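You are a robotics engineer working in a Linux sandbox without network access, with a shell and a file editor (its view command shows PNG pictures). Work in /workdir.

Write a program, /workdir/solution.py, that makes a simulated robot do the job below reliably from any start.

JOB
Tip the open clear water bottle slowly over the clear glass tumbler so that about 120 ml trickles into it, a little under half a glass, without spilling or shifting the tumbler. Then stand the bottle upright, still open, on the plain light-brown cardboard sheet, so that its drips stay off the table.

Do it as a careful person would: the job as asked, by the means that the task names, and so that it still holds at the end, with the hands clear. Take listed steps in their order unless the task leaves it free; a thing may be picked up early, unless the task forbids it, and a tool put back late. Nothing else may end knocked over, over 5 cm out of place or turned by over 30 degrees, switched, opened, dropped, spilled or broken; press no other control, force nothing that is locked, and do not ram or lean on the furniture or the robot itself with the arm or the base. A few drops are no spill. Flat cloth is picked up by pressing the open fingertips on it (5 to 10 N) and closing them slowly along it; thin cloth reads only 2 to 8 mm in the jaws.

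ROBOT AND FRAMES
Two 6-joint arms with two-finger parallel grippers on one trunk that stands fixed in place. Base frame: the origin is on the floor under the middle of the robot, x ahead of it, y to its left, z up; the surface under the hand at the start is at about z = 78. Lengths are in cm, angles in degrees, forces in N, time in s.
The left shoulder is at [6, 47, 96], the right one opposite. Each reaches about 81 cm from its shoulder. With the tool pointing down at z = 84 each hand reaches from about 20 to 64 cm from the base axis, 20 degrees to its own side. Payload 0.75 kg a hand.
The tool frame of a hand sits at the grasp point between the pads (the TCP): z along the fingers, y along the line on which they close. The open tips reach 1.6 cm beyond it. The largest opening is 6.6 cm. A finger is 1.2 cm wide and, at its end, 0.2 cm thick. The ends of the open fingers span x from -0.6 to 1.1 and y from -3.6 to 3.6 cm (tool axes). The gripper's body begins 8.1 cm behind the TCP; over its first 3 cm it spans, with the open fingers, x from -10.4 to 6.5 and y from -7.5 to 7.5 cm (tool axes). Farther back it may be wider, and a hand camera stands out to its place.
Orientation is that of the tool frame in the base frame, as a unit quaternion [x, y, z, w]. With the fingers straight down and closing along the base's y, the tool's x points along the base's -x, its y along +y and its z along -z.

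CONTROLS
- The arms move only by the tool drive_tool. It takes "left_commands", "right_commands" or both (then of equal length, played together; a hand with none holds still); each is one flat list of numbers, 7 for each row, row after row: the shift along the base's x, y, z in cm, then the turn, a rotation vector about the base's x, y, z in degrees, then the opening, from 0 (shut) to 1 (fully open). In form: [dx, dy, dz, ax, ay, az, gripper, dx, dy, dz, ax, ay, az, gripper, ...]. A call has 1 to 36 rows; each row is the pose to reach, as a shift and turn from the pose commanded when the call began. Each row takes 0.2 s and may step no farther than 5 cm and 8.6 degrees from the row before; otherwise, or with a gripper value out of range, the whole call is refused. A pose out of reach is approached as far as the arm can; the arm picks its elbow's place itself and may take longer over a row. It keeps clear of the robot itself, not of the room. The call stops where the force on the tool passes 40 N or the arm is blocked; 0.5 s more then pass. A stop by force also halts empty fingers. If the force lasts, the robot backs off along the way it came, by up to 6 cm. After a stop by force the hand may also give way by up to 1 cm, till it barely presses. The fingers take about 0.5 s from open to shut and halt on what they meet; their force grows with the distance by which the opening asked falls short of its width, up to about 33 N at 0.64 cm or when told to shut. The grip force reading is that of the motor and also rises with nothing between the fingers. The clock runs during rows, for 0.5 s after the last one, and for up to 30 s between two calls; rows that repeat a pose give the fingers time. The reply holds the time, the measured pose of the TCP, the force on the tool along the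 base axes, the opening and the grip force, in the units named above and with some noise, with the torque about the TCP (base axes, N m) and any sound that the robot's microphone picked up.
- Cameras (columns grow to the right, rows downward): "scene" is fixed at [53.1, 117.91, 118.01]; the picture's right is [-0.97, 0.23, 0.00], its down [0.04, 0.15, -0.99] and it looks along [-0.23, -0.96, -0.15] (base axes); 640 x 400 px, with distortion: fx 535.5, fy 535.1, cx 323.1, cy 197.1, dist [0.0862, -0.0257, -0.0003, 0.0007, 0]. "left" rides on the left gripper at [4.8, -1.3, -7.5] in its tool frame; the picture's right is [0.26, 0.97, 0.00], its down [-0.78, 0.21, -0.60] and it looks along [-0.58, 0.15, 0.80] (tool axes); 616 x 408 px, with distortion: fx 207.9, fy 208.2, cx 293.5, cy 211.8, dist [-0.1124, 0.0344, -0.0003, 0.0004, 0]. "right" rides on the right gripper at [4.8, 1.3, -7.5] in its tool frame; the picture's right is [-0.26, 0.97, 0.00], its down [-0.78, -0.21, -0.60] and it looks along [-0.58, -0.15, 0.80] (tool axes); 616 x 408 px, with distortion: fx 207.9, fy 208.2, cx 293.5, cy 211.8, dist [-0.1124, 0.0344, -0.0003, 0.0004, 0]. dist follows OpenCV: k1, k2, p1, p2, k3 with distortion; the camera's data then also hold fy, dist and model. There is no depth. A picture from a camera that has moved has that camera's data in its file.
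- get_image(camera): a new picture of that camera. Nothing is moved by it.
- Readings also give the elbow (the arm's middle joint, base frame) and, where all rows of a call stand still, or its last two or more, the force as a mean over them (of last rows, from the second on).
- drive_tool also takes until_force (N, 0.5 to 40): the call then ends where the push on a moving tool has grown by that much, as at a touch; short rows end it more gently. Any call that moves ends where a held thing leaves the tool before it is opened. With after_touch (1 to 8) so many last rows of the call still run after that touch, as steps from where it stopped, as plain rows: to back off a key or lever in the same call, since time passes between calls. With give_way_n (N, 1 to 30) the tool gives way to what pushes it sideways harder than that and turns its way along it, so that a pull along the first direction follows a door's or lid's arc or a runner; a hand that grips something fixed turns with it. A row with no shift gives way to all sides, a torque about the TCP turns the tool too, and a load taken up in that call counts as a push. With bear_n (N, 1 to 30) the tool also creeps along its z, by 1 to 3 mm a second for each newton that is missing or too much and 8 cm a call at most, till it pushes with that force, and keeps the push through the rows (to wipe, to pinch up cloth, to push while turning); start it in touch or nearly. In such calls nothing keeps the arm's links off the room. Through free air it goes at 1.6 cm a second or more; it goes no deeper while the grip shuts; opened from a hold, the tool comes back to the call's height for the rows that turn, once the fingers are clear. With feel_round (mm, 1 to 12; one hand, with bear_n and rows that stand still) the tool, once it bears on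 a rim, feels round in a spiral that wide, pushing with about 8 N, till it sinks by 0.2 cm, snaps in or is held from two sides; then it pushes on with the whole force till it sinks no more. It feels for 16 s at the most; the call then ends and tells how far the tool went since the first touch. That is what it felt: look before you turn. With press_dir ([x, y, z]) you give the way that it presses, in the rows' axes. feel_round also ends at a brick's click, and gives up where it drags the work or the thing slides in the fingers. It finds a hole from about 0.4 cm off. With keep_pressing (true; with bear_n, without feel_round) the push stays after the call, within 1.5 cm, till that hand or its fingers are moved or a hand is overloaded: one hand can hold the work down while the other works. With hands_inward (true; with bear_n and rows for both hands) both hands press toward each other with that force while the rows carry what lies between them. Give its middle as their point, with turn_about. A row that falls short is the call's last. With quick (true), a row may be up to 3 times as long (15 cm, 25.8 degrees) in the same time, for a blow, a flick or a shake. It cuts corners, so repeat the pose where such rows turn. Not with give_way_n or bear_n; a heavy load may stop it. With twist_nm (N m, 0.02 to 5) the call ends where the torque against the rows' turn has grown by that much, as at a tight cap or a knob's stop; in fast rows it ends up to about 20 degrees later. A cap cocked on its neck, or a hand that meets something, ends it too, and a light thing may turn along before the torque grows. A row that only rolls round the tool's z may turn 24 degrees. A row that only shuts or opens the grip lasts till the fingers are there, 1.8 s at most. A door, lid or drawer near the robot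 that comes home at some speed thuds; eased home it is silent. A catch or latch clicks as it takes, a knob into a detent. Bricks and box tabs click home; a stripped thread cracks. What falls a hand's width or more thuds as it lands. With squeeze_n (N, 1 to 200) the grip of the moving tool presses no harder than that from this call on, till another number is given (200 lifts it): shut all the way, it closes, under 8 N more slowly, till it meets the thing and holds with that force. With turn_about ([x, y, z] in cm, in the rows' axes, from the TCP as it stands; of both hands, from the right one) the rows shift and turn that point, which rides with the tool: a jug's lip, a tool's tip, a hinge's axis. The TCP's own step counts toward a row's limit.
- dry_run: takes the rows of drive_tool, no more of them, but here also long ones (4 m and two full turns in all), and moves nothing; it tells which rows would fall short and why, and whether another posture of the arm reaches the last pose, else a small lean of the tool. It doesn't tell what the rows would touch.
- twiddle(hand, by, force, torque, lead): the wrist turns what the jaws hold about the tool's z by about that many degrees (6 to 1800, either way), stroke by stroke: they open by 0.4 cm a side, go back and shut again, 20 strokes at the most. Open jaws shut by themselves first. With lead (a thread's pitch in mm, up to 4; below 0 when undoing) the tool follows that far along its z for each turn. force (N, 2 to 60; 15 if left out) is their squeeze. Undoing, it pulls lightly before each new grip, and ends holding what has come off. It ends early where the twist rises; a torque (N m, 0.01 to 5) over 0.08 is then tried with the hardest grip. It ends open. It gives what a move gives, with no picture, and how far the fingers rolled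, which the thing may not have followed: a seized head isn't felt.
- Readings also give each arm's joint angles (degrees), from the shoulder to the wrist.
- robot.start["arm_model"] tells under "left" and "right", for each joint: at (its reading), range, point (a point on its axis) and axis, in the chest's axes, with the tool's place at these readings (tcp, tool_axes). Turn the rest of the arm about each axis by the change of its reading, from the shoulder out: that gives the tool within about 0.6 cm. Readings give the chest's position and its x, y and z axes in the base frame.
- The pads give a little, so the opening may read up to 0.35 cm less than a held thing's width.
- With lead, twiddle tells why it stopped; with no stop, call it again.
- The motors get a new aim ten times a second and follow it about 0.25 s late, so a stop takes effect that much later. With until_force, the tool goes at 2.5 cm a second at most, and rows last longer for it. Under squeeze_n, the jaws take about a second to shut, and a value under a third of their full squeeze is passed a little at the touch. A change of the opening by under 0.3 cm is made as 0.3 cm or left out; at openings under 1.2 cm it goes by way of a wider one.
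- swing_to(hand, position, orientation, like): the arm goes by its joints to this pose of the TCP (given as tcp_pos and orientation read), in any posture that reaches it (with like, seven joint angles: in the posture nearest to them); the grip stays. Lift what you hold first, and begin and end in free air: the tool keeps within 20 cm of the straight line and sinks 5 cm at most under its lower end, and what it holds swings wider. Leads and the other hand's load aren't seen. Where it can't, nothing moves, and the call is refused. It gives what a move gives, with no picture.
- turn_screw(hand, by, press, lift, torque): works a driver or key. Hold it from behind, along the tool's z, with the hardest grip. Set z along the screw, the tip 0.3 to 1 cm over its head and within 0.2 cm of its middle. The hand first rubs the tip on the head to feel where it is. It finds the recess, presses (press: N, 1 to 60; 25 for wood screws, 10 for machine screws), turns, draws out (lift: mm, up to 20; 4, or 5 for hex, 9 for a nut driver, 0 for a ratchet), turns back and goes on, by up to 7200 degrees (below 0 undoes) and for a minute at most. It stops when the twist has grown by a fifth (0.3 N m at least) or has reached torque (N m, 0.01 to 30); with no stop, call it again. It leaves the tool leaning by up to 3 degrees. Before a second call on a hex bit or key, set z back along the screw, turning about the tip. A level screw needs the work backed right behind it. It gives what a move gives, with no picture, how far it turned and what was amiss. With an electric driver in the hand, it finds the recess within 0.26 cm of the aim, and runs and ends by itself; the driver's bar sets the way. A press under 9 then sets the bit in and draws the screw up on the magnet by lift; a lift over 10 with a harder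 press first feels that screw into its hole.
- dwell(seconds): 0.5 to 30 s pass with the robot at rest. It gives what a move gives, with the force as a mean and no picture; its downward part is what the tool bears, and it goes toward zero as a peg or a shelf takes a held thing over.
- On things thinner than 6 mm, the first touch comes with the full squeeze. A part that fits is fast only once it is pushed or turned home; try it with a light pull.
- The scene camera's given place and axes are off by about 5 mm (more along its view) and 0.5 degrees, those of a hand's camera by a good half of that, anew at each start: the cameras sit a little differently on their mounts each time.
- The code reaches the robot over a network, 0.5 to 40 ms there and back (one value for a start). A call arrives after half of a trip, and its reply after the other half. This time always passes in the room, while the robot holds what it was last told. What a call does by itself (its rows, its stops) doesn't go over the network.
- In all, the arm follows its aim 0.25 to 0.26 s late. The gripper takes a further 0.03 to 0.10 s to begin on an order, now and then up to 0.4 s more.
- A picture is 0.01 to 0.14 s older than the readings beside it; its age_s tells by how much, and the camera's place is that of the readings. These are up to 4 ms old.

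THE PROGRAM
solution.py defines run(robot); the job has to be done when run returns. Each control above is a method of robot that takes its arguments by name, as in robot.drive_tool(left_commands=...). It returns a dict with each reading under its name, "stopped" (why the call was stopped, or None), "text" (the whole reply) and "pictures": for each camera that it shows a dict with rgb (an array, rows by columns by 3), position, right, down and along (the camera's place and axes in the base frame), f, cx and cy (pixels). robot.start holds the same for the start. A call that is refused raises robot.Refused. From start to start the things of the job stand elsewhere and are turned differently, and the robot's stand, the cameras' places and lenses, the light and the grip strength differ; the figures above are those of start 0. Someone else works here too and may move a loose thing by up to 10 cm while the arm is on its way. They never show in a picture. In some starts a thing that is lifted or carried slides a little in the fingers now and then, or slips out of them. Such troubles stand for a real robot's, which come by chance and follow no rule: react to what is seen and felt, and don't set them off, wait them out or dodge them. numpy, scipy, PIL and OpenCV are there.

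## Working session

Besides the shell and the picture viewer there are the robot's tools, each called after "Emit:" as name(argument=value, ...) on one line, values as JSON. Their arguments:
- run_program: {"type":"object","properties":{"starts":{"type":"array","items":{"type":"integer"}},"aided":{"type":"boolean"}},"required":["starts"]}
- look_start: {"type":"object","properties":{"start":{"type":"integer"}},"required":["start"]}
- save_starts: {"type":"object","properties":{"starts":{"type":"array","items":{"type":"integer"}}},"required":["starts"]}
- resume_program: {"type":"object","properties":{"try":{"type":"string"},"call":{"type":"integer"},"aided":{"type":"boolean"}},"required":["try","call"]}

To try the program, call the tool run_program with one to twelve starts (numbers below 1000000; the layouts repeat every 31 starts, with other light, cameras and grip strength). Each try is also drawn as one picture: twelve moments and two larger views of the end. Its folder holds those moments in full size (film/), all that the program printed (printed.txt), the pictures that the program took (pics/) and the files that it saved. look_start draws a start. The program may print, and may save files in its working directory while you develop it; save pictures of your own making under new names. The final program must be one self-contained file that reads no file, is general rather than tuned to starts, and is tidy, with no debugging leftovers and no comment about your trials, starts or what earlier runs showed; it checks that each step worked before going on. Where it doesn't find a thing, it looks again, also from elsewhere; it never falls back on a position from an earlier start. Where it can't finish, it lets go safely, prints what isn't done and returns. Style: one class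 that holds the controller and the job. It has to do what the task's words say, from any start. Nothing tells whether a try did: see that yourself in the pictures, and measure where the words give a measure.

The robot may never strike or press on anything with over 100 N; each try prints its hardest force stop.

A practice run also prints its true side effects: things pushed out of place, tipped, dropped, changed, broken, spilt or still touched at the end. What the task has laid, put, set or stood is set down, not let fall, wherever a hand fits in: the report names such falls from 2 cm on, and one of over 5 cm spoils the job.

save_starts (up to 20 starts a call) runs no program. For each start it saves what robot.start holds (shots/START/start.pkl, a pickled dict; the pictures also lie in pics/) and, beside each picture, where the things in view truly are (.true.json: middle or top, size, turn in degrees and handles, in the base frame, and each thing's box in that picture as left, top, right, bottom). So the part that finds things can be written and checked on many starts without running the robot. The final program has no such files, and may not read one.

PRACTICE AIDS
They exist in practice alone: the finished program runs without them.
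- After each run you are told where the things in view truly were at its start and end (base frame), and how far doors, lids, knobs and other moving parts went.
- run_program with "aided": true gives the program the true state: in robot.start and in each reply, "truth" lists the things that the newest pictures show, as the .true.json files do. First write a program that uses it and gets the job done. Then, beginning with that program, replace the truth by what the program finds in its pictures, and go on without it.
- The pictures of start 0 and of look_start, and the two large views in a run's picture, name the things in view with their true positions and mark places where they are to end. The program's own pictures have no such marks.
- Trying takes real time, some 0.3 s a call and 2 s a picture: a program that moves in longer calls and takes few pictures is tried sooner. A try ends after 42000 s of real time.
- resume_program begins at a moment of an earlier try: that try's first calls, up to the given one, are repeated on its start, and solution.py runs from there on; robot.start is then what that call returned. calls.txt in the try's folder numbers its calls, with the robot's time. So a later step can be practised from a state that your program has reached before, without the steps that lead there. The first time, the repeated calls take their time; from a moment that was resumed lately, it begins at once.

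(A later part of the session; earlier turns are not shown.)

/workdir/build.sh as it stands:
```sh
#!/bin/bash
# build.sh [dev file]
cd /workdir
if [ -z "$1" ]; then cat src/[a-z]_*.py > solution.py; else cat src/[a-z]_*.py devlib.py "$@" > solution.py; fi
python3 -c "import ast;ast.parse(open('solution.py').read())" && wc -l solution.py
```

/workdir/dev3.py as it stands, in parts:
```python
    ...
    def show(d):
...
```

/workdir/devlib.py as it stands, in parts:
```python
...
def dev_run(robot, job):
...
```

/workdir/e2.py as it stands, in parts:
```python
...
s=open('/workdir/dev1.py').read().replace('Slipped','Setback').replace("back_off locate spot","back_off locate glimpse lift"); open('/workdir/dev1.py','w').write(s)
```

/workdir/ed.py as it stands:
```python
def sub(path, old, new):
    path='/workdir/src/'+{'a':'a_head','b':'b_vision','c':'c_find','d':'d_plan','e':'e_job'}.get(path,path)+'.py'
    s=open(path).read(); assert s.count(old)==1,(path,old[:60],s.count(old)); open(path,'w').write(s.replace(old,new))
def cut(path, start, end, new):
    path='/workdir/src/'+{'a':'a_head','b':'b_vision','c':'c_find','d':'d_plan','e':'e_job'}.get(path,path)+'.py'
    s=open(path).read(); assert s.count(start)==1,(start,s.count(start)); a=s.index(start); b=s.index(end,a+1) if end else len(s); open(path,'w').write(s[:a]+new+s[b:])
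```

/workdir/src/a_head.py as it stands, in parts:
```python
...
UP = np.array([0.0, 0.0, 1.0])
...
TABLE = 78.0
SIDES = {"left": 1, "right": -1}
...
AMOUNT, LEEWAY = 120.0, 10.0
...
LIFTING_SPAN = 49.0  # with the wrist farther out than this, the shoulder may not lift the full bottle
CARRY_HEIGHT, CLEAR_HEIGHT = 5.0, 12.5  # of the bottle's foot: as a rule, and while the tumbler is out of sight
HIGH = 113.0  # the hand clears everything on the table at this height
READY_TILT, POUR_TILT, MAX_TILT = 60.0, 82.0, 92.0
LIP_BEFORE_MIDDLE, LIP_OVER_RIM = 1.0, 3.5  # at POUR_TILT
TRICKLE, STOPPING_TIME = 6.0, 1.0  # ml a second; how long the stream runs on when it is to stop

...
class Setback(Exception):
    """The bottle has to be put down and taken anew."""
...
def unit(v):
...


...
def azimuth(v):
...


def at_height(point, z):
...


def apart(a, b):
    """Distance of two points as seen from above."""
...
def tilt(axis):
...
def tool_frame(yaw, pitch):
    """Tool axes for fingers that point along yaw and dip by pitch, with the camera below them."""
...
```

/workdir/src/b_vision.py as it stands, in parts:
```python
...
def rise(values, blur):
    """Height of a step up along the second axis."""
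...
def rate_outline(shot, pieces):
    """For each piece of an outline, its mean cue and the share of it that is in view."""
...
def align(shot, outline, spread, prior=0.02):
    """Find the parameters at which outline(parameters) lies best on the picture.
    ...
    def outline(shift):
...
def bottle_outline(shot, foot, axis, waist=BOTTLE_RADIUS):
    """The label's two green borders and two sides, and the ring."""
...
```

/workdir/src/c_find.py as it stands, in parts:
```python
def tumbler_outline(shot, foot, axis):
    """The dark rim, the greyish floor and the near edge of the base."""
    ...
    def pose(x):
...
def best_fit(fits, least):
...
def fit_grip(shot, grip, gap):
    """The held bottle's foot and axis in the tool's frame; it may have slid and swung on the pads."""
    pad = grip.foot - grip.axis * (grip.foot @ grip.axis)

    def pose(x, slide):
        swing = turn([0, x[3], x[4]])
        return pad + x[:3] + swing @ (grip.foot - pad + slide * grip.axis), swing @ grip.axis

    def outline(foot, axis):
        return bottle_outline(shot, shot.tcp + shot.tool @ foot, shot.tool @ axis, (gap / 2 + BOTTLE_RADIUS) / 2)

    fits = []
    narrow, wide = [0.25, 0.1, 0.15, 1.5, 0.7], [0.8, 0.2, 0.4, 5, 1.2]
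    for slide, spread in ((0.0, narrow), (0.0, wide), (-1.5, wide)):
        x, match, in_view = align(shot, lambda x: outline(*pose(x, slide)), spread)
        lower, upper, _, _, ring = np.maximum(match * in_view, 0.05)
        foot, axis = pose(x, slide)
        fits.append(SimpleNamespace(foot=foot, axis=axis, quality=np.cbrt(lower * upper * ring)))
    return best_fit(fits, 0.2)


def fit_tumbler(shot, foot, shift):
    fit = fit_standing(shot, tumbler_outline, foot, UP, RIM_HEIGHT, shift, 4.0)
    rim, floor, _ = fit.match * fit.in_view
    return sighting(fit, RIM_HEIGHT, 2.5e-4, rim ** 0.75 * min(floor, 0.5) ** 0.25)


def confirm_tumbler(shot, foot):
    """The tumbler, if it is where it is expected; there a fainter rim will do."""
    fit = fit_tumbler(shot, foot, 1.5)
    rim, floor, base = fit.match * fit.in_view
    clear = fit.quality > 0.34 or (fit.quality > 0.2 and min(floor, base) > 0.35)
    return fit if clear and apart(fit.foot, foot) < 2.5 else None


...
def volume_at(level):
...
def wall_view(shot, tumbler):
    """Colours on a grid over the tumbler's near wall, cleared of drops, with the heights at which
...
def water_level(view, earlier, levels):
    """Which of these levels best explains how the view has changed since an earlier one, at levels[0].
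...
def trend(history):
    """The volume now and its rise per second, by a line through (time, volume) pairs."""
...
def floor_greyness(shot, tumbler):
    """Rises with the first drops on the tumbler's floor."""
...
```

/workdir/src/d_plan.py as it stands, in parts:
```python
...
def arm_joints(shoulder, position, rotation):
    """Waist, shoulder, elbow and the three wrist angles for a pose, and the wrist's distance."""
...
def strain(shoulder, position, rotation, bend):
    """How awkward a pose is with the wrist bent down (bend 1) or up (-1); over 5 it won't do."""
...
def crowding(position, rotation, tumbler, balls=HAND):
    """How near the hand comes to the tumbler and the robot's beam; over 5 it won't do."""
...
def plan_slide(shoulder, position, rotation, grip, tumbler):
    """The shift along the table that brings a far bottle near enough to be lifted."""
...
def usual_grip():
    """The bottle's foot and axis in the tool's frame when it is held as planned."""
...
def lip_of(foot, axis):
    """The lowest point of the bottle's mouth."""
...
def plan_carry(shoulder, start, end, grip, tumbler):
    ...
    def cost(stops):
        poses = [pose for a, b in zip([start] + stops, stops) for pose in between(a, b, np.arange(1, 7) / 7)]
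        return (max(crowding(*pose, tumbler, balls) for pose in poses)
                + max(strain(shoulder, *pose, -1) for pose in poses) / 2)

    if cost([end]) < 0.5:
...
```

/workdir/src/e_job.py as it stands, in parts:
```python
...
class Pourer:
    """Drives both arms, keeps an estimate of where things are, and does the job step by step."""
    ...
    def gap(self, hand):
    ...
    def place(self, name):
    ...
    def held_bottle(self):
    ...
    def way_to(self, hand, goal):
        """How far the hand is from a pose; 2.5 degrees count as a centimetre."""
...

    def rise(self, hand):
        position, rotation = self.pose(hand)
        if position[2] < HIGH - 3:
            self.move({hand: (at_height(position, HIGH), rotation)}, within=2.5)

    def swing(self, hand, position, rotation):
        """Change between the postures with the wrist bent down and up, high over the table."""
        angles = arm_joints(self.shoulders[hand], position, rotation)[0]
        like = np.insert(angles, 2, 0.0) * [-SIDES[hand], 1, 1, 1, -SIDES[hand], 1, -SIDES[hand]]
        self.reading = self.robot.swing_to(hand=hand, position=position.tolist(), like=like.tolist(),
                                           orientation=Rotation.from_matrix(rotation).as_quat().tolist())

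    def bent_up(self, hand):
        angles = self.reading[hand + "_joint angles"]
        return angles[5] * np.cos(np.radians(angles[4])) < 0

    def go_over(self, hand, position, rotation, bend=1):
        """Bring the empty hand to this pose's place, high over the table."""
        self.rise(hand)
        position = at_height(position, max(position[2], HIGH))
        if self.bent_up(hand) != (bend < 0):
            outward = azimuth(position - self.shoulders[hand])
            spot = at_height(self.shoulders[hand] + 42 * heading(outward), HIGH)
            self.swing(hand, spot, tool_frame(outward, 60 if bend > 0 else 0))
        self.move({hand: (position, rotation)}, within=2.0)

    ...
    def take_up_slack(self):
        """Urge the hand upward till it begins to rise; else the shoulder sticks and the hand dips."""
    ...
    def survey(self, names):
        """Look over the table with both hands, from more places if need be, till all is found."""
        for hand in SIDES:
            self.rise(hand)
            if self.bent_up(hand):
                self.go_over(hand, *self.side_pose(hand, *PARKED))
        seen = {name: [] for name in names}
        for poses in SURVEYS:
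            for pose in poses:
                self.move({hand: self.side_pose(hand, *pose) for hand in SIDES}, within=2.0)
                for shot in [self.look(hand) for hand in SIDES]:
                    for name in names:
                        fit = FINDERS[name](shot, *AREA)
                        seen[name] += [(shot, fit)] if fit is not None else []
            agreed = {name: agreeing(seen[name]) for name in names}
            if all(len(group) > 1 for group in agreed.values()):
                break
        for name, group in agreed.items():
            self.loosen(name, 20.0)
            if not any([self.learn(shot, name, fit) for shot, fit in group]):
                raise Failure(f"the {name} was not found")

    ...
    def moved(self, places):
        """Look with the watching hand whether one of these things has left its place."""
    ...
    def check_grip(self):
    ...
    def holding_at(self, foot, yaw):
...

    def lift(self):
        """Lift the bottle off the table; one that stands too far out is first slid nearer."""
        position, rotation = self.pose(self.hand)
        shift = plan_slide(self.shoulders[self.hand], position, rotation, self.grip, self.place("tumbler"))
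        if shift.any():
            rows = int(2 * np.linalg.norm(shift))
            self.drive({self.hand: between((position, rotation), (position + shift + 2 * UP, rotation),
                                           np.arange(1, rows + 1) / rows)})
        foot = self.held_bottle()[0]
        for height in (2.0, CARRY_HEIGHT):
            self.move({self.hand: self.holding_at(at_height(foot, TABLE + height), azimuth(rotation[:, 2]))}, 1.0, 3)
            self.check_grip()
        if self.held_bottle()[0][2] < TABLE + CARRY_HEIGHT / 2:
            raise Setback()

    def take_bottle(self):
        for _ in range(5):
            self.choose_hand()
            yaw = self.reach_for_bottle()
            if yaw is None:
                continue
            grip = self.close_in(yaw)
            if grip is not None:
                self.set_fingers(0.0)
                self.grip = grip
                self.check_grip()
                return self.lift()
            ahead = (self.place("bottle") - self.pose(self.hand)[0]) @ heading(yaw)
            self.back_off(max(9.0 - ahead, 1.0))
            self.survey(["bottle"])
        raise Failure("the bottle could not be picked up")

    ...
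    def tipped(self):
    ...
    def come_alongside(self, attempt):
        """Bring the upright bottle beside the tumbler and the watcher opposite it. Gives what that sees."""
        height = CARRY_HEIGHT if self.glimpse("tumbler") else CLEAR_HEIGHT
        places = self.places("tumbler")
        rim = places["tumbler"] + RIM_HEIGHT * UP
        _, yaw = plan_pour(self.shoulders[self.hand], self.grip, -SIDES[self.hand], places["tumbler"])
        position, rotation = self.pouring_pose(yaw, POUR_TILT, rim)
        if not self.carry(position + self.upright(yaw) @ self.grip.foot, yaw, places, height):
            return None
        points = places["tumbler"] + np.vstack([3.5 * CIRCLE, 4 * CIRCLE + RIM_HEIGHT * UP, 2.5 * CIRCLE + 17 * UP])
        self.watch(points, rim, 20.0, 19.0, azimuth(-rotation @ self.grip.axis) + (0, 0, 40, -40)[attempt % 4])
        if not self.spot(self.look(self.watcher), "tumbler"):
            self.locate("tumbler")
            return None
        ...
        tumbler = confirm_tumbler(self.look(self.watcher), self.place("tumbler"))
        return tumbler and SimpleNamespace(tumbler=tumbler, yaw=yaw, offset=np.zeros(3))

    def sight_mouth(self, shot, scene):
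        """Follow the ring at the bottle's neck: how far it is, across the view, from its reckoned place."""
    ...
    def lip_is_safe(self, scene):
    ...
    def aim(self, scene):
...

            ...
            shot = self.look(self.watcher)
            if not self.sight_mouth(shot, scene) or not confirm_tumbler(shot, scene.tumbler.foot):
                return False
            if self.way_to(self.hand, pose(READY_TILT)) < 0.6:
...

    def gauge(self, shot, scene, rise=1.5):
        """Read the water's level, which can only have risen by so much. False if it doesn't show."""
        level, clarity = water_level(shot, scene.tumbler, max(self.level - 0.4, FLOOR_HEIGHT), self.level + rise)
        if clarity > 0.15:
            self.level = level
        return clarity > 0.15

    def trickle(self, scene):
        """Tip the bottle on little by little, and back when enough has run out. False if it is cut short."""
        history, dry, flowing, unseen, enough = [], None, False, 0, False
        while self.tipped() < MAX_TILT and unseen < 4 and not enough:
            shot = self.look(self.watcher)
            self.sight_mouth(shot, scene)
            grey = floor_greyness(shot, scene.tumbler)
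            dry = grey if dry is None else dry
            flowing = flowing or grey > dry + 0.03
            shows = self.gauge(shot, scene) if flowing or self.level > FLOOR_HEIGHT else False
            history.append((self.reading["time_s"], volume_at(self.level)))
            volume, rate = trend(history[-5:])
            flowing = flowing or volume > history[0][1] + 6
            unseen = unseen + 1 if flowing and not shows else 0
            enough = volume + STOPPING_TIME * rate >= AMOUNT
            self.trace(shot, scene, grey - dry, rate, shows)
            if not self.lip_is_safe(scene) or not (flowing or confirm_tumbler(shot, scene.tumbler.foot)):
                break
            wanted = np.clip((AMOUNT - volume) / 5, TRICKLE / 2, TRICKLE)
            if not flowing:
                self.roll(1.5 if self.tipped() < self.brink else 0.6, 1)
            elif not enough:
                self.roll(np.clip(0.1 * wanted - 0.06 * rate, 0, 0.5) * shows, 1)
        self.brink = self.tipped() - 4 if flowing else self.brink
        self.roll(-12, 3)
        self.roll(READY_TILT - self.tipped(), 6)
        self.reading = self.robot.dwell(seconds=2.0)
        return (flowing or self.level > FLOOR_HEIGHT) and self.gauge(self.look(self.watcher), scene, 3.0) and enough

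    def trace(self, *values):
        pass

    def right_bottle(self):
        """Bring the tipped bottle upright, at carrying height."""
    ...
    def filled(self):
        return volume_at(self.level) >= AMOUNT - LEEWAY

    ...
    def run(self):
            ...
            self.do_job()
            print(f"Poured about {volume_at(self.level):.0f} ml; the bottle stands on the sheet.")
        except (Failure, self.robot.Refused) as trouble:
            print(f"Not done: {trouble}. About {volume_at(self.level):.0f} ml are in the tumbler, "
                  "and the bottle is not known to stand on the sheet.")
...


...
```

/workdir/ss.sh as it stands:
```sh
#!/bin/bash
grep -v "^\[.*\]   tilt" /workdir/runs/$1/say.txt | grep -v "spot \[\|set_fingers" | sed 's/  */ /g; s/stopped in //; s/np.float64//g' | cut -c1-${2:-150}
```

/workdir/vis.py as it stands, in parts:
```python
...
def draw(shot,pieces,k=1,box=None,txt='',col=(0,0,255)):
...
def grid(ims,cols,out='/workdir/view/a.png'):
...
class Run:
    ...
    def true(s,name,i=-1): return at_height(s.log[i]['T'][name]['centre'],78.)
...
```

```bash
cd /workdir && python3 - <<'E'
from ed import *
sub('c','''    clear = fit.quality > 0.34 or (fit.quality > 0.2 and min(floor, base) > 0.35)
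    return fit if clear and apart(fit.foot, foot) < 2.5 else None
''','''    clear = fit.quality > 0.34 or (fit.quality > 0.15 and floor > 0.3 and base > 0.38)
    return fit if clear and apart(fit.foot, foot) < 2.5 else None


def still_there(shot, tumbler):
    """Whether the tumbler's base shows where it was fitted, for a camera that has not moved."""
    base = rate_outline(shot, tumbler_outline(shot, tumbler.foot, tumbler.axis))[0][2]
    return base > 0.6 * tumbler.match[2]
''')
cut('c','''    fits = []
    narrow, wide''','def fit_tumbler','''    def search(slide, swing, spread):
        start = np.array([0, 0, 0, swing, 0])
        x, match, in_view = align(shot, lambda x: outline(*pose(start + x, slide)), spread)
        lower, upper, _, _, ring = np.maximum(match * in_view, 0.05)
        foot, axis = pose(start + x, slide)
        return SimpleNamespace(foot=foot, axis=axis, quality=np.cbrt(lower * upper * ring))

    narrow, wide = [0.25, 0.1, 0.15, 1.5, 0.7], [0.8, 0.2, 0.4, 5, 1.2]
    fits = [search(0, 0, narrow), search(0, 0, wide), search(-1.5, 0, wide)]
    if best_fit(fits, 0.35) is None:
        fits += [search(slide, swing, wide) for slide in (0, -3) for swing in (0, -12, 12, -24, 24, -36)]
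    return best_fit(fits, 0.2)


''')
cut('e','    def gauge(self','    def trace(','''    def gauge(self, shot, scene, rise=1.5):
        """Read the water's level, which can only have risen by so much. False if it doesn't show."""
        levels = np.arange(max(self.level - 0.4, scene.level + 0.1), self.level + rise, 0.05)
        level, share = water_level(wall_view(shot, scene.tumbler), scene.view, np.r_[scene.level, levels])
        if share > 0.2:
            self.level = level
        return share > 0.2

    def poured(self):
        return volume_at(self.level) * GAUGE_FACTOR

    def trickle(self, scene):
        """Tip the bottle on little by little, and back when enough has run out. False if it is cut short."""
        history, dry, flowing, enough, last_seen = [], None, False, False, 0.0
        while self.tipped() < MAX_TILT and not enough:
            shot = self.look(self.watcher)
            self.sight_mouth(shot, scene)
            if not self.lip_is_safe(scene) or not still_there(shot, scene.tumbler):
                break
            if scene.view is None:
                scene.view = wall_view(shot, scene.tumbler)
            shows, grey = self.gauge(shot, scene), floor_greyness(shot, scene.tumbler)
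            history.append((self.reading["time_s"], self.poured()))
            volume, rate = trend(history[-5:])
            enough = volume + STOPPING_TIME * rate >= AMOUNT
            if dry is None or self.tipped() < self.brink:
                dry = grey
            if shows or not flowing:
                last_seen = self.tipped()
            flowing = flowing or grey > dry + 0.03 or volume > history[0][1] + 6
            self.trace(shot, scene, grey - dry, rate, shows)
            if self.tipped() > last_seen + BLIND_TILT:
                break
            if not flowing:
                self.roll(1.5 if self.tipped() < self.brink else 0.6, 1)
            elif not enough:
                wanted = np.clip((AMOUNT - volume) / 5, TRICKLE / 2, TRICKLE)
                self.roll(np.clip(0.1 * wanted - 0.06 * rate, 0, 0.5) if shows else 0.3, 1)
        reached = self.tipped()
        self.roll(-12, 3)
        self.roll(READY_TILT - self.tipped(), 6)
        self.reading = self.robot.dwell(seconds=2.0)
        shot = self.look(self.watcher)
        gauged = scene.view is not None and still_there(shot, scene.tumbler) and self.gauge(shot, scene, 3.0)
        self.brink = max(self.brink, reached - 4)
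        return gauged and enough

''')
sub('e','''        return volume_at(self.level) >= AMOUNT - LEEWAY''','''        return self.poured() >= AMOUNT - LEEWAY''')
sub('e','''print(f"Poured about {volume_at(self.level):.0f} ml''','''print(f"Poured about {self.poured():.0f} ml''')
sub('e','''About {volume_at(self.level):.0f} ml''','''About {self.poured():.0f} ml''')
sub('e','''SimpleNamespace(tumbler=tumbler, yaw=yaw, offset=np.zeros(3))''','''SimpleNamespace(tumbler=tumbler, yaw=yaw, offset=np.zeros(3), level=self.level, view=None)''')
sub('e','''not confirm_tumbler(shot, scene.tumbler.foot):
                return False''','''not still_there(shot, scene.tumbler):
                return False''')
sub('a','''TRICKLE, STOPPING_TIME''','''BLIND_TILT = 3.5  # the most to tip on while water runs and its level doesn't show
GAUGE_FACTOR = 1.04  # the level shows a little lower than it is
TRICKLE, STOPPING_TIME''')
# lift
cut('e','    def lift(self)','    def take_bottle','''    def lift(self):
        """Lift the bottle off the table. One that is too far out is first drawn nearer, barely touching."""
        position, rotation = self.pose(self.hand)
        shift = plan_slide(self.shoulders[self.hand], position, rotation, self.grip, self.place("tumbler"))
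        self.take_up_slack()
        for _ in range(12 if shift.any() else 0):
            rest = at_height(position + shift - self.pose(self.hand)[0], 0)
            if rest @ unit(shift) < 0.7:
                break
            step = 1.5 * unit(rest) + 0.3 * UP
            self.send({self.hand: [np.r_[share * step, 0, 0, 0] for share in (1 / 3, 2 / 3, 1)]})
            self.check_grip()
        foot = self.held_bottle()[0]
        for height in (2.0, CARRY_HEIGHT):
            self.move({self.hand: self.holding_at(at_height(foot, TABLE + height), azimuth(rotation[:, 2]))}, 1.0, 3)
            self.check_grip()
        if self.held_bottle()[0][2] < TABLE + CARRY_HEIGHT / 2:
            raise Setback()

''')
cut('e','    def rise(self','    def swing(','''    def rise(self, hand):
        """Go straight up; a hand held level keeps its wrist bent by ceasing to dip."""
        position, rotation = self.pose(hand)
        if self.posture(hand) < 0:
            rotation = tool_frame(azimuth(rotation[:, 2]), -5)
        if position[2] < HIGH - 3:
            self.move({hand: (at_height(position, HIGH), rotation)}, within=2.5)

''')
cut('e','    def bent_up(','    def go_over(','''    def posture(self, hand):
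        """1 with the wrist bent down, -1 with it bent up, 0 with the forearm rolled far over."""
        roll, bend = self.reading[hand + "_joint angles"][4:6]
        return np.sign(bend) * (abs(roll) < 120)

''')
sub('e','''if self.bent_up(hand) != (bend < 0):''','''if self.posture(hand) != bend:''')
sub('e','''            if self.bent_up(hand):
                self.go_over''','''            if self.posture(hand) != 1:
                self.go_over''')
# carry
sub('d','''        return (max(crowding(*pose, tumbler, balls) for pose in poses)
                + max(strain(shoulder, *pose, -1) for pose in poses) / 2)
''','''        spans = np.array([arm_joints(shoulder, *pose)[1] for pose in poses + [end]])
        return (max(crowding(*pose, tumbler, balls) for pose in poses)
                + max(strain(shoulder, *pose, -1) for pose in poses) / 2
                + (spans.max() - max(spans[-1], min(spans.max(), LIFTING_SPAN))) ** 2)
''')
E
cat > dev1.py <<'E'
def true_err(r,P):
    return ' '.join(f"{n[0]}{(P.place(n)-r.true(m))[:2]}" for n,m in [('bottle','water bottle'),('tumbler','tumbler'),('sheet','packing board')] if m in r.truth)
class Dev(Pourer):
    def __init__(s,r):
        Pourer.__init__(s,r); r.log[0]['mounts']={h:dict(axes=m.axes,given=m.given,position=m.position) for h,m in s.mounts.items()}
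        for n in 'survey choose_hand reach_for_bottle close_in measure_grip take_bottle carry come_alongside aim trickle pour set_down stand_bottle back_off locate glimpse lift set_fingers stands_on_sheet put_away withdraw'.split(): s.wrap(n)
    def say(s,*a):
        t=' '.join(str(x) for x in a); s.robot.log[-1].setdefault('say',[]).append(t); open('say.txt','a').write(f"[{len(s.robot.log)-1} {s.reading['time_s']}] {t}\n")
    def wrap(s,n):
        f=getattr(s,n)
        def g(*a,**k):
            try: v=f(*a,**k)
            except (Setback,Failure) as e: s.say(n,'RAISED',type(e).__name__,e); raise
            r=s.robot; b=r.truth.get('water bottle',{})
            o=f"{n} {[x for x in a if isinstance(x,str)] or ''} -> {v if not isinstance(v,SimpleNamespace) else 'ok'} {s.hand}"
            if n in('survey','spot'): o+=' '+true_err(r,s)+(f" at {s.place(a[1])[:2]}" if n=='spot' else '')
            elif s.grip is not None and s.hand and n not in ('glimpse','locate','take_bottle','pour','carry'):
                ft,ax=s.held_bottle(); u=usual_grip()
                o+=f" gap {s.gap(s.hand)} grip {np.round(s.grip.foot+9.5*s.grip.axis,1)} {np.round(np.degrees(np.cross(u.axis,s.grip.axis)))} mid {np.round(ft+10.65*ax,1)} tilt {tilt(ax):.1f}"
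            if n=='measure_grip': o+=f" q {getattr(s.grip,'quality',0):.2f}"
            if n in('measure_grip','close_in','stand_bottle'): o+=f" TRUE {b.get('centre')} {b.get('tilt')}"
            if n=='trickle':
                o+=f" level {s.level:.2f} vol {s.poured():.0f}"; print(f"trickle {v} {s.poured():.0f} ml",end='; ')
            if n=='come_alongside' and v: s.robot.log[-1]['scene']=(v.tumbler.foot,v.tumbler.axis); o+=f" match {v.tumbler.match}"
            s.say(o); return v
        setattr(s,n,g)
    def look(s,h):
        sh=Pourer.look(s,h); d=s.robot.log[-1]; d['shot']=(sh.tcp,sh.tool); d['state']=s.state.copy(); d['grip']=None if s.grip is None else (s.grip.foot,s.grip.axis); d['hand']=s.hand
        d['held']=None if s.grip is None else s.held_bottle(); s.last_shot=sh; return sh
    def send(s,rows,**k):
        try: v=Pourer.send(s,rows,**k)
        finally:
            s.robot.log[-1]['pose']={h:s.pose(h) for h in SIDES}
            if s.reading['stopped']: s.say('STOP',list(rows),s.reading['stopped'][:150])
        return v
    def move(s,goals,*a,**k):
        v=Pourer.move(s,goals,*a,**k)
        if not v: s.say('SHORT',{h:round(s.way_to(h,g),1) for h,g in goals.items()},s.robot.log[-1]['where'][4:])
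        return v
    def trace(s,shot,scene,wet,rate,shows):
        ft,ax=s.held_bottle(); b=s.robot.truth.get('water bottle',{})
        s.say(f"  tilt {tilt(ax):.1f} ({b.get('tilt')}) wet {wet:.3f} level {s.level:.2f} {shows} vol {s.poured():.0f} rate {rate:.1f} lip {lip_of(ft,ax)+scene.offset-scene.tumbler.point} off {scene.offset}")
def job(r):
    P=Dev(r)
    try: P.run()
    finally: print(P.hand,'t',P.reading['time_s'],'calls',len(r.log),'stops',sum(bool(d.get('stopped')) for d in r.log))
def run(robot): dev_run(robot,job)
E
cat > tr.sh <<'E'
#!/bin/bash
grep "   tilt" /workdir/runs/$1/say.txt | tail -${2:-30} | python3 -c "
import sys,re
for l in sys.stdin:
    m=re.search(r'^\[(\d+) (\S+)\].*tilt (\S+) \((\w+)\) wet (\S+) level (\S+) (\w)\w+ vol (\S+) rate (\S+) lip \[(.*?)\]',l); g=m.groups()
    print(g[2],'w%d'%(float(g[4])*100),g[6]+g[7],'r%.0f'%float(g[8]),end=' | ')
print('end',g[0],g[1],'lip',g[9])"
E
cat > t30.py <<'E'
from vis import *
import time
for name,ids in [('017_start9',[39,43]),('017_start5',[40,44])]:
    r=Run(name); g=None
    for i in ids:
        d=r.log[i]; sh=r.shot(i); g=SimpleNamespace(foot=d['grip'][0],axis=d['grip'][1]); t=time.time()
        f=fit_grip(sh,g,d['last'][sh.hand+'_finger_gap'])
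        print(name,i,f and (np.degrees(np.cross(usual_grip().axis,f.axis)),f.foot+9.5*f.axis,round(f.quality,2)),time.time()-t)
E
python3 t30.py; ./build.sh dev1.py
```

```text
017_start9 39 (array([ 0.07, -0.05, -0.31]), array([ 0.02,  0.1 , -0.56]), np.float64(0.38)) 0.12219071388244629
017_start9 43 None 0.6418063640594482
017_start5 40 (array([-0.13,  0.31,  0.62]), array([-0.03,  0.24, -0.86]), np.float64(0.4)) 0.11710453033447266
017_start5 44 (array([ -0.16, -20.44,   0.74]), array([ 0.1 ,  0.26, -1.27]), np.float64(0.23)) 0.5929162502288818
1548 solution.py
```

```bash
cd /workdir && cat > t30.py <<'E'
from vis import *
ims=[]
for name,ids in [('017_start9',[39,43]),('017_start5',[40,44])]:
    r=Run(name)
    for i in ids:
        d=r.log[i]; sh=r.shot(i); g=SimpleNamespace(foot=d['grip'][0],axis=d['grip'][1])
        f=fit_grip(sh,g,d['last'][sh.hand+'_finger_gap']) or g
        ims.append(draw(sh,bottle_outline(sh,sh.tcp+sh.tool@f.foot,sh.tool@f.axis,2.95),.8,txt=f'{name} {i}'))
grid(ims,2)
E
python3 t30.py
```

```text
(no output)
```

View /workdir/view/a.png

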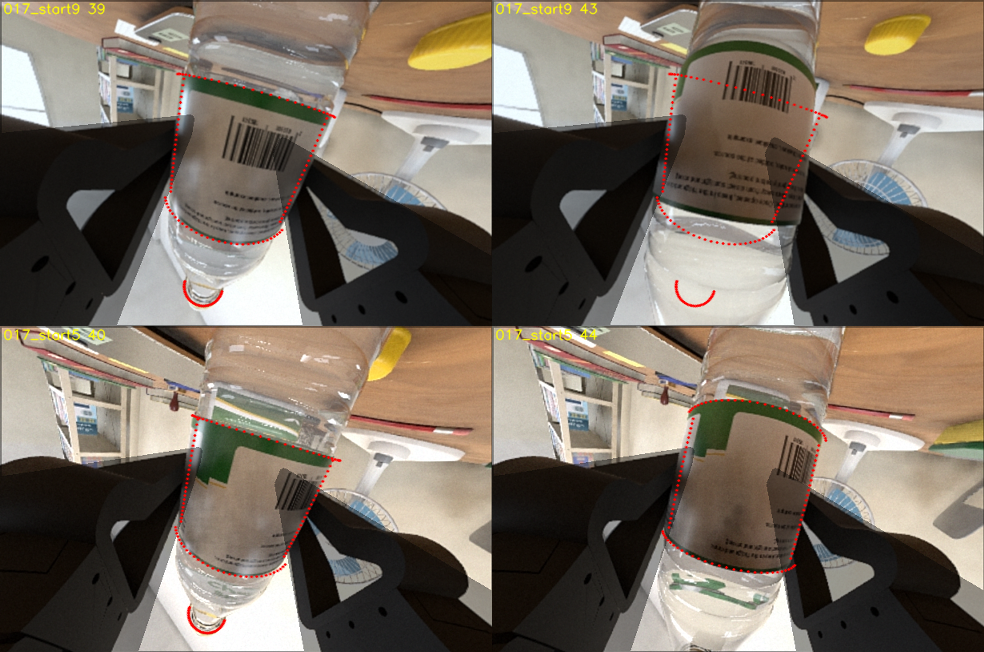

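```bash
cd /workdir && python3 - <<'E'
from ed import *
sub('c','''np.maximum(match * in_view, 0.05)''','''np.maximum(match * in_view + 0.12 * (1 - in_view), 0.05)''')
E
cat > t31.py <<'E'
from vis import *
import time
for name,ids in [('017_start9',[39,43]),('017_start5',[40,44])]:
    r=Run(name); g=None
    for i in ids:
        d=r.log[i]; sh=r.shot(i); g=SimpleNamespace(foot=d['grip'][0],axis=d['grip'][1]); t=time.time()
        if i>40: g=SimpleNamespace(foot=r.log[i-4]['grip'][0],axis=r.log[i-4]['grip'][1])
        f=fit_grip(sh,g,d['last'][sh.hand+'_finger_gap'])
        print(name,i,f and (np.degrees(np.cross(usual_grip().axis,f.axis)),f.foot+9.5*f.axis,round(f.quality,2)),time.time()-t)
E
python3 t31.py; ./build.sh dev1.py
```

```text
017_start9 39 (array([ 0.07, -0.05, -0.31]), array([ 0.02,  0.1 , -0.56]), np.float64(0.38)) 0.10686111450195312
017_start9 43 (array([  0.04, -29.39,  -0.2 ]), array([ 0.45,  0.25, -1.2 ]), np.float64(0.28)) 0.6116211414337158
017_start5 40 (array([-0.13,  0.31,  0.62]), array([-0.03,  0.24, -0.86]), np.float64(0.41)) 0.12414383888244629
017_start5 44 (array([ -0.12, -20.19,   0.55]), array([ 0.1 ,  0.25, -1.25]), np.float64(0.31)) 0.6044080257415771
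1548 solution.py
```

Emit:
run_program(starts=[1,9,5,23,16,2], aided=true)

```text
start 1: the program ran to its end; ended at 180 s after 250 calls; force stops 0; side effects: none; picture: runs/018_start1/film.png
truly, at the start (base frame, cm): water bottle middle [50.2, -1.0, 88.6], turned -68.0 degrees; tumbler middle [51.6, 15.2, 82.6], turned 117.0 degrees; packing board middle [42.9, -23.6, 78.1], turned -68.0 degrees; kitchen scale tare button middle [59.4, -32.5, 79.9], slid to -0.0 (shut 0.0, open 0.2)
truly, at the end (base frame, cm): water bottle middle [39.1, -18.2, 88.9], turned -103.0 degrees; tumbler middle [51.6, 15.2, 82.6], turned 117.0 degrees; packing board middle [42.9, -23.6, 78.1], turned -68.0 degrees
truly, parts that move: kitchen scale tare button slides from 0 (shut) to 2 (open) mm: -0 at the start, -0 to -0 on the way, -0 at the end; middle table drawer slides from 0 (shut) to 330 (open) mm: 0 at the start, 0 to 0 on the way, 0 at the end; poetry book cover turns from 0 (shut) to 180 (open) degrees: -0 at the start, -0 to -0 on the way, -0 at the end; left table drawer slides from 0 (shut) to 330 (open) mm: 0 at the start, 0 to 0 on the way, 0 at the end; spray bottle trigger turns from 0 (shut) to 20 (open) degrees: -0 at the start, -0 to -0 on the way, -0 at the end; desk fan vanes turns from 0 (shut) to 180 (open) degrees: -0 at the start, -0 to -0 on the way, -0 at the end; desk fan speed dial turns from 0 (shut) to 120 (open) degrees: 0 at the start, 0 to 0 on the way, 0 at the end
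trickle True 116 ml; Poured about 116 ml; the bottle stands on the sheet.
left t 180.3 calls 251 stops 0

start 9: the program ran to its end; ended at 296 s after 364 calls; force stops 1, the hardest at 40 N; side effects: glass was pushed out of place; picture: runs/018_start9/film.png
truly, at the start (base frame, cm): water bottle middle [51.5, -9.1, 88.6], turned 93.0 degrees; tumbler middle [59.5, 14.4, 82.6], turned -101.0 degrees; packing board middle [32.7, -18.5, 78.1], turned 99.0 degrees; kitchen scale tare button middle [54.4, -32.5, 79.9], slid to -0.0 (shut 0.0, open 0.2); kitchen scale middle [63.0, -27.0, 78.9], turned -90.0 degrees; middle table drawer middle [44.8, -12.5, 65.7], slid to 0.0 (shut 0.0, open 33.0)
truly, at the end (base frame, cm): water bottle middle [31.2, -16.7, 88.9], turned 49.0 degrees; tumbler middle [68.0, 18.0, 82.6], turned -24.0 degrees; packing board middle [32.7, -18.5, 78.1], turned 99.0 degrees; kitchen scale tare button middle [54.4, -32.5, 79.9], slid to -0.0 (shut 0.0, open 0.2)
truly, parts that move: kitchen scale tare button slides from 0 (shut) to 2 (open) mm: -0 at the start, -0 to -0 on the way, -0 at the end; middle table drawer slides from 0 (shut) to 330 (open) mm: 0 at the start, 0 to 0 on the way, 0 at the end; poetry book cover turns from 0 (shut) to 180 (open) degrees: -0 at the start, -0 to -0 on the way, -0 at the end; spray bottle trigger turns from 0 (shut) to 20 (open) degrees: -0 at the start, -0 to -0 on the way, -0 at the end; left table drawer slides from 0 (shut) to 330 (open) mm: 0 at the start, 0 to 0 on the way, 0 at the end; desk fan speed dial turns from 0 (shut) to 120 (open) degrees: 0 at the start, 0 to 0 on the way, 0 at the end; desk fan vanes turns from 0 (shut) to 180 (open) degrees: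 -0 at the start, -0 to -0 on the way, -0 at the end
trickle True 114 ml; Poured about 114 ml; the bottle stands on the sheet.
left t 296.3 calls 365 stops 1

start 5: the program ran to its end; ended at 209 s after 280 calls; force stops 0; side effects: none; picture: runs/018_start5/film.png
truly, at the start (base frame, cm): water bottle middle [56.5, -1.4, 88.6], turned 82.0 degrees; tumbler middle [42.6, 28.2, 82.6], turned -67.0 degrees; packing board middle [34.4, -14.3, 78.1], turned -167.0 degrees; history book cover middle [63.6, -59.4, 80.3], turned to -0.0 degrees (shut 0.0, open 180.0); book middle [63.5, -59.9, 79.1], turned -97.0 degrees; grammar book cover middle [65.9, -81.4, 80.9], turned to -0.0 degrees (shut 0.0, open 180.0); right table drawer middle [44.8, -59.5, 65.7], slid to 0.0 (shut 0.0, open 33.0); book middle [66.0, -81.8, 79.4], turned -84.0 degrees
truly, at the end (base frame, cm): water bottle middle [33.8, -14.0, 88.9], turned 42.0 degrees; tumbler middle [42.6, 28.2, 82.6], turned -67.0 degrees; packing board middle [34.4, -14.3, 78.1], turned -167.0 degrees
truly, parts that move: history book cover turns from 0 (shut) to 180 (open) degrees: -0 at the start, -0 to -0 on the way, -0 at the end; grammar book cover turns from 0 (shut) to 180 (open) degrees: -0 at the start, -0 to -0 on the way, -0 at the end; right table drawer slides from 0 (shut) to 330 (open) mm: 0 at the start, 0 to 0 on the way, 0 at the end; kitchen scale tare button slides from 0 (shut) to 2 (open) mm: -0 at the start, -0 to -0 on the way, -0 at the end; poetry book cover turns from 0 (shut) to 180 (open) degrees: -0 at the start, -0 to -0 on the way, -0 at the end; spray bottle trigger turns from 0 (shut) to 20 (open) degrees: -0 at the start, -0 to -0 on the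 way, -0 at the end; middle table drawer slides from 0 (shut) to 330 (open) mm: 0 at the start, 0 to 0 on the way, 0 at the end; left table drawer slides from 0 (shut) to 330 (open) mm: 0 at the start, 0 to 0 on the way, 0 at the end
trickle True 120 ml; Poured about 120 ml; the bottle stands on the sheet.
left t 208.9 calls 281 stops 0

start 23: the program ran to its end; ended at 208 s after 272 calls; force stops 1, the hardest at 40 N; side effects: none; picture: runs/018_start23/film.png
truly, at the start (base frame, cm): water bottle middle [61.0, -4.0, 88.6], turned 164.0 degrees; tumbler middle [41.2, 22.0, 82.6], turned 23.0 degrees; packing board middle [41.5, -13.0, 78.1], turned -105.0 degrees
truly, at the end (base frame, cm): water bottle middle [39.9, -10.4, 88.9], turned 156.0 degrees; tumbler middle [41.2, 22.0, 82.6], turned 23.0 degrees; packing board middle [41.5, -13.0, 78.1], turned -105.0 degrees
truly, parts that move: kitchen scale tare button slides from 0 (shut) to 2 (open) mm: -0 at the start, -0 to -0 on the way, -0 at the end; middle table drawer slides from 0 (shut) to 330 (open) mm: 0 at the start, 0 to 0 on the way, 0 at the end; poetry book cover turns from 0 (shut) to 180 (open) degrees: -0 at the start, -0 to -0 on the way, -0 at the end; desk fan speed dial turns from 0 (shut) to 120 (open) degrees: 0 at the start, 0 to 0 on the way, 0 at the end; ink pad lid turns from 0 (shut) to 180 (open) degrees: 180 at the start, 180 to 180 on the way, 180 at the end; spray bottle trigger turns from 0 (shut) to 20 (open) degrees: -0 at the start, -0 to -0 on the way, -0 at the end; left table drawer slides from 0 (shut) to 330 (open) mm: 0 at the start, 0 to 0 on the way, 0 at the end
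trickle True 116 ml; Poured about 116 ml; the bottle stands on the sheet.
left t 208.0 calls 273 stops 1

start 16: the program ran to its end; ended at 214 s after 283 calls; force stops 1, the hardest at 40 N; side effects: none; picture: runs/018_start16/film.png
truly, at the start (base frame, cm): water bottle middle [55.4, 5.7, 88.6], turned 5.0 degrees; tumbler middle [53.8, 17.7, 82.6], turned -78.0 degrees; packing board middle [39.1, -25.3, 78.1], turned 107.0 degrees; kitchen scale tare button middle [54.4, -27.5, 79.9], slid to -0.0 (shut 0.0, open 0.2)
truly, at the end (base frame, cm): water bottle middle [35.6, -19.2, 88.9], turned -91.0 degrees; tumbler middle [53.8, 17.7, 82.6], turned -78.0 degrees; packing board middle [39.1, -25.3, 78.1], turned 107.0 degrees; kitchen scale tare button middle [54.4, -27.5, 79.9], slid to -0.0 (shut 0.0, open 0.2); kitchen scale middle [63.0, -22.0, 78.9], turned -90.0 degrees; lid middle [61.3, -1.3, 78.6], turned -96.0 degrees
truly, parts that move: kitchen scale tare button slides from 0 (shut) to 2 (open) mm: -0 at the start, -0 to -0 on the way, -0 at the end; poetry book cover turns from 0 (shut) to 180 (open) degrees: -0 at the start, -0 to -0 on the way, -0 at the end; middle table drawer slides from 0 (shut) to 330 (open) mm: 0 at the start, 0 to 0 on the way, 0 at the end; spray bottle trigger turns from 0 (shut) to 20 (open) degrees: -0 at the start, -0 to -0 on the way, -0 at the end; left table drawer slides from 0 (shut) to 330 (open) mm: 0 at the start, 0 to 0 on the way, 0 at the end; desk fan speed dial turns from 0 (shut) to 120 (open) degrees: 0 at the start, 0 to 0 on the way, 0 at the end; desk fan vanes turns from 0 (shut) to 180 (open) degrees: -0 at the start, -0 to -0 on the way, -0 at the end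; ink pad lid turns from 0 (shut) to 180 (open) degrees: 180 at the start, 180 to 180 on the way, 180 at the end
trickle True 114 ml; Poured about 114 ml; the bottle stands on the sheet.
left t 213.8 calls 284 stops 1

start 2: the program ran to its end; ended at 357 s after 471 calls; force stops 1, the hardest at 40 N; side effects: none; picture: runs/018_start2/film.png
truly, at the start (base frame, cm): water bottle middle [52.8, 8.9, 88.6], turned -109.0 degrees; tumbler middle [41.2, 11.5, 82.6], turned 71.0 degrees; packing board middle [37.1, -28.0, 78.1], turned -130.0 degrees; kitchen scale tare button middle [54.4, -27.5, 79.9], slid to -0.0 (shut 0.0, open 0.2); dust cloth middle [65.7, 62.3, 78.1], its own corners [[50.0, 76.9, 78.1], [50.9, 48.7, 78.3], [79.6, 48.6, 78.1], [78.8, 76.9, 78.1]], 100% lying open
truly, at the end (base frame, cm): water bottle middle [38.7, -25.0, 88.9], turned 95.0 degrees; tumbler middle [41.3, 11.4, 82.6], turned 70.0 degrees; packing board middle [37.1, -28.0, 78.1], turned -130.0 degrees; kitchen scale tare button middle [54.4, -27.5, 79.9], slid to -0.0 (shut 0.0, open 0.2); index card middle [55.5, -40.0, 78.0], turned -85.0 degrees
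truly, parts that move: kitchen scale tare button slides from 0 (shut) to 2 (open) mm: -0 at the start, -0 to -0 on the way, -0 at the end; spray bottle trigger turns from 0 (shut) to 20 (open) degrees: -0 at the start, -0 to -0 on the way, -0 at the end; middle table drawer slides from 0 (shut) to 330 (open) mm: 0 at the start, 0 to 0 on the way, 0 at the end; poetry book cover turns from 0 (shut) to 180 (open) degrees: -0 at the start, -0 to -0 on the way, -0 at the end; desk fan speed dial turns from 0 (shut) to 120 (open) degrees: 0 at the start, 0 to 0 on the way, 0 at the end; history book cover turns from 0 (shut) to 180 (open) degrees: -0 at the start, -0 to -0 on the way, -0 at the end; ink pad lid turns from 0 (shut) to 180 (open) degrees: 180 at the start, 180 to 180 on the way, 180 at the end
trickle True 110 ml; trickle False 110 ml; trickle True 134 ml; Poured about 134 ml; the bottle stands on the sheet.
right t 357.2 calls 472 stops 2
```

```bash
cd /workdir; ./ss.sh 018_start9 160 | grep -v "measure_grip -> True" | head -70; echo; ./ss.sh 018_start2 160 | grep -v "measure_grip -> True" | head -70
```

```text
[17 17.4] survey -> None None b[0.34 0.46] t[-0.05 0.45] s[0.4 0.3]
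[17 17.4] choose_hand -> None left
[26 31.8] reach_for_bottle -> -50.511525099859135 left
[37 39.5] close_in -> ok left TRUE [51.6, -9.3, 88.6] 0
[49 49.4] STOP ['left'] row 2 (left hand): the force on the tool passed its limit at 40 N (the readings are from after the stop); the commanded pose is now the 
[57 56.3] lift -> None left gap 5.45 grip [ 1.9 0. -0.2] [ 0. -7. -1.] mid [50.6 -5.9 93.7] tilt 1.4
[57 56.3] take_bottle -> None left
[60 60.5] glimpse ['tumbler'] -> False left
[91 84.9] carry -> True left
[97 91.9] come_alongside -> ok left gap 5.45 grip [ 1.9 0.2 -0.2] [-0. -7. 0.] mid [67.6 22.2 94.5] tilt 0.8 match [0.2 0.48 0.55]
[108 102.9] aim -> True left gap 5.45 grip [ 2. 0.3 -0.2] [ 0. -8. -0.] mid [68. 21.7 89.9] tilt 59.7
[221 153.3] trickle -> True left gap 5.42 grip [ 2. 0.3 -0.2] [ 0. -8. -0.] mid [68.2 21.8 89.7] tilt 60.9 level 4.20 vol 114
[228 162.1] pour -> None left
[232 169.2] glimpse ['sheet'] -> True left
[239 175.1] measure_grip -> False left gap 5.28 grip [ 2.3 0.2 -0.5] [ 0. -10. -1.] mid [65.1 11.2 93.8] tilt 0.8 q 0.25 TRUE [64.5, 10.7, 93.8] 10
[239 175.1] carry RAISED Setback 
[239 175.1] stand_bottle RAISED Setback 
[259 196.9] back_off -> None left
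[259 196.9] set_down -> None left
[259 196.9] put_away -> None left
[268 209.2] survey -> None left b[-0.44 0. ] t[ 0.09 -0.27] s[-0.02 0.02]
[268 209.2] choose_hand -> None left
[277 222.8] reach_for_bottle -> -2.232972847848373 left
[288 230.6] close_in -> ok left TRUE [66.5, 9.7, 88.6] 0
[317 253.4] lift -> None left gap 5.33 grip [ 0. 0.2 -0.9] [-0. -2. 0.] mid [57.2 8.4 93.6] tilt 0.6
[317 253.4] take_bottle -> None left
[319 255.6] glimpse ['sheet'] -> True left
[339 270.3] carry -> True left
[340 270.3] glimpse ['sheet'] -> True left
[340 270.3] locate ['sheet'] -> None left
[359 290.6] back_off -> None left
[359 290.6] set_down -> None left
[359 290.6] stand_bottle -> None left TRUE [31.2, -16.7, 88.9] 0
[362 291.8] glimpse ['bottle'] -> True left
[362 291.8] locate ['bottle'] -> None left
[362 291.8] stands_on_sheet -> True left
[362 291.8] put_away -> None left
[364 296.3] withdraw -> None left

[9 10.7] survey -> None None b[ 1.3 -1.51] t[ 0.56 -0.89] s[-0.63 -0.66]
[9 10.7] choose_hand -> None right
[18 25.0] reach_for_bottle -> 68.51814867886506 right
[29 32.6] close_in -> ok right TRUE [52.9, 9.3, 88.6] 0
[39 41.5] STOP ['right'] row 2 (right hand): the force on the tool passed its limit at 40 N (the readings are from after the stop); the commanded pose is now th
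[54 51.5] lift -> None right gap 5.44 grip [-0. -0.1 -0.5] [ 0. -9. -1.] mid [50.6 2.4 93.8] tilt 0.0
[54 51.5] take_bottle -> None right
[56 53.7] glimpse ['tumbler'] -> True right
[63 60.3] carry -> True right
[67 63.8] come_alongside -> ok right gap 5.44 grip [-0. -0.1 -0.5] [ 0. -9. -1.] mid [50.6 2.5 93.8] tilt 0.0 match [0.33 0.47 0.5 ]
[78 74.9] aim -> True right gap 5.34 grip [ 0.5 -0.2 -0.8] [ -0. -14. 1.] mid [50.9 4.6 91.2] tilt 60.1
[177 118.5] trickle -> True right gap 5.34 grip [ 0.5 -0.2 -0.8] [ -0. -14. 1.] mid [51. 4.8 90.9] tilt 61.7 level 4.10 vol 110
[184 127.9] SHORT {'right': (0.7)} ['move', 'aim']
[190 132.8] SHORT {'right': (1.9)} ['move', 'aim']
[196 137.0] SHORT {'right': (2.9)} ['move', 'aim']
[202 140.6] SHORT {'right': (2.7)} ['move', 'aim']
[204 140.6] aim -> True right gap 5.27 grip [ 0.8 -0.1 -1.1] [ -0. -24. 1.] mid [50.5 5.2 91.4] tilt 59.9
[249 163.0] trickle -> False right gap 5.27 grip [ 0.8 -0.1 -1.1] [ -0. -24. 1.] mid [49.4 4.3 88.6] tilt 61.9 level 4.10 vol 110
[256 171.5] pour RAISED Setback 
[280 196.7] back_off -> None right
[280 196.7] set_down -> None right
[280 196.7] put_away -> None right
[290 211.0] survey -> None right b[-0.52 -0.75] t[-0.68 -0.5 ] s[-1.02 -0.51]
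[290 211.0] choose_hand -> None right
[299 224.1] reach_for_bottle -> 80.56006367913861 right
[312 233.1] close_in -> ok right TRUE [47.7, 4.5, 88.6] 0
[323 241.3] lift -> None right gap 5.41 grip [-0.1 -0.2 -0.3] [ 0. -2. -0.] mid [48.6 2.7 93. ] tilt 0.7
[323 241.3] take_bottle -> None right
[325 243.5] glimpse ['tumbler'] -> True right
[333 251.0] carry -> True right
[337 254.6] come_alongside -> ok right gap 5.41 grip [-0.1 -0.2 -0.3] [ 0. -2. -0.] mid [50.7 3.1 93.9] tilt 0.3 match [0.22 0.53 0.51]
[348 265.2] aim -> True right gap 5.41 grip [ 0. -0.1 -0.4] [-0. -3. 0.] mid [50.6 4.5 91.8] tilt 60.1
[399 289.2] trickle -> True right gap 5.41 grip [ 0. -0.1 -0.4] [-0. -3. 0.] mid [50.6 4.6 91.4] tilt 60.5 level 4.70 vol 134
[406 297.9] pour -> None right
[411 305.3] SHORT {'left': (2.9)} ['move', 'go_over']
[415 308.2] SHORT {'left': (2.8)} ['move', 'watch']
[416 308.2] glimpse ['sheet'] -> False right
[436 321.7] carry -> True right
[440 325.0] SHORT {'left': (2.3)} ['move', 'go_over']
[444 327.9] SHORT {'left': (2.2)} ['move', 'watch']
[445 327.9] glimpse ['sheet'] -> True right
[445 327.9] locate ['sheet'] -> None right
[462 347.0] back_off -> None right
[462 347.0] set_down -> None right
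[462 347.0] stand_bottle -> None right TRUE [38.7, -25.0, 88.9] 0
[465 348.1] glimpse ['bottle'] -> True right
[465 348.1] locate ['bottle'] -> None right
[465 348.1] stands_on_sheet -> True right
[465 348.1] put_away -> None right
[466 351.9] STOP ['left'] row 12 (left hand): the arm was blocked; the commanded pose is now the measured one
[470 354.8] SHORT {'left': (22.8)} ['move', 'go_over']
[471 357.2] withdraw -> None right
```

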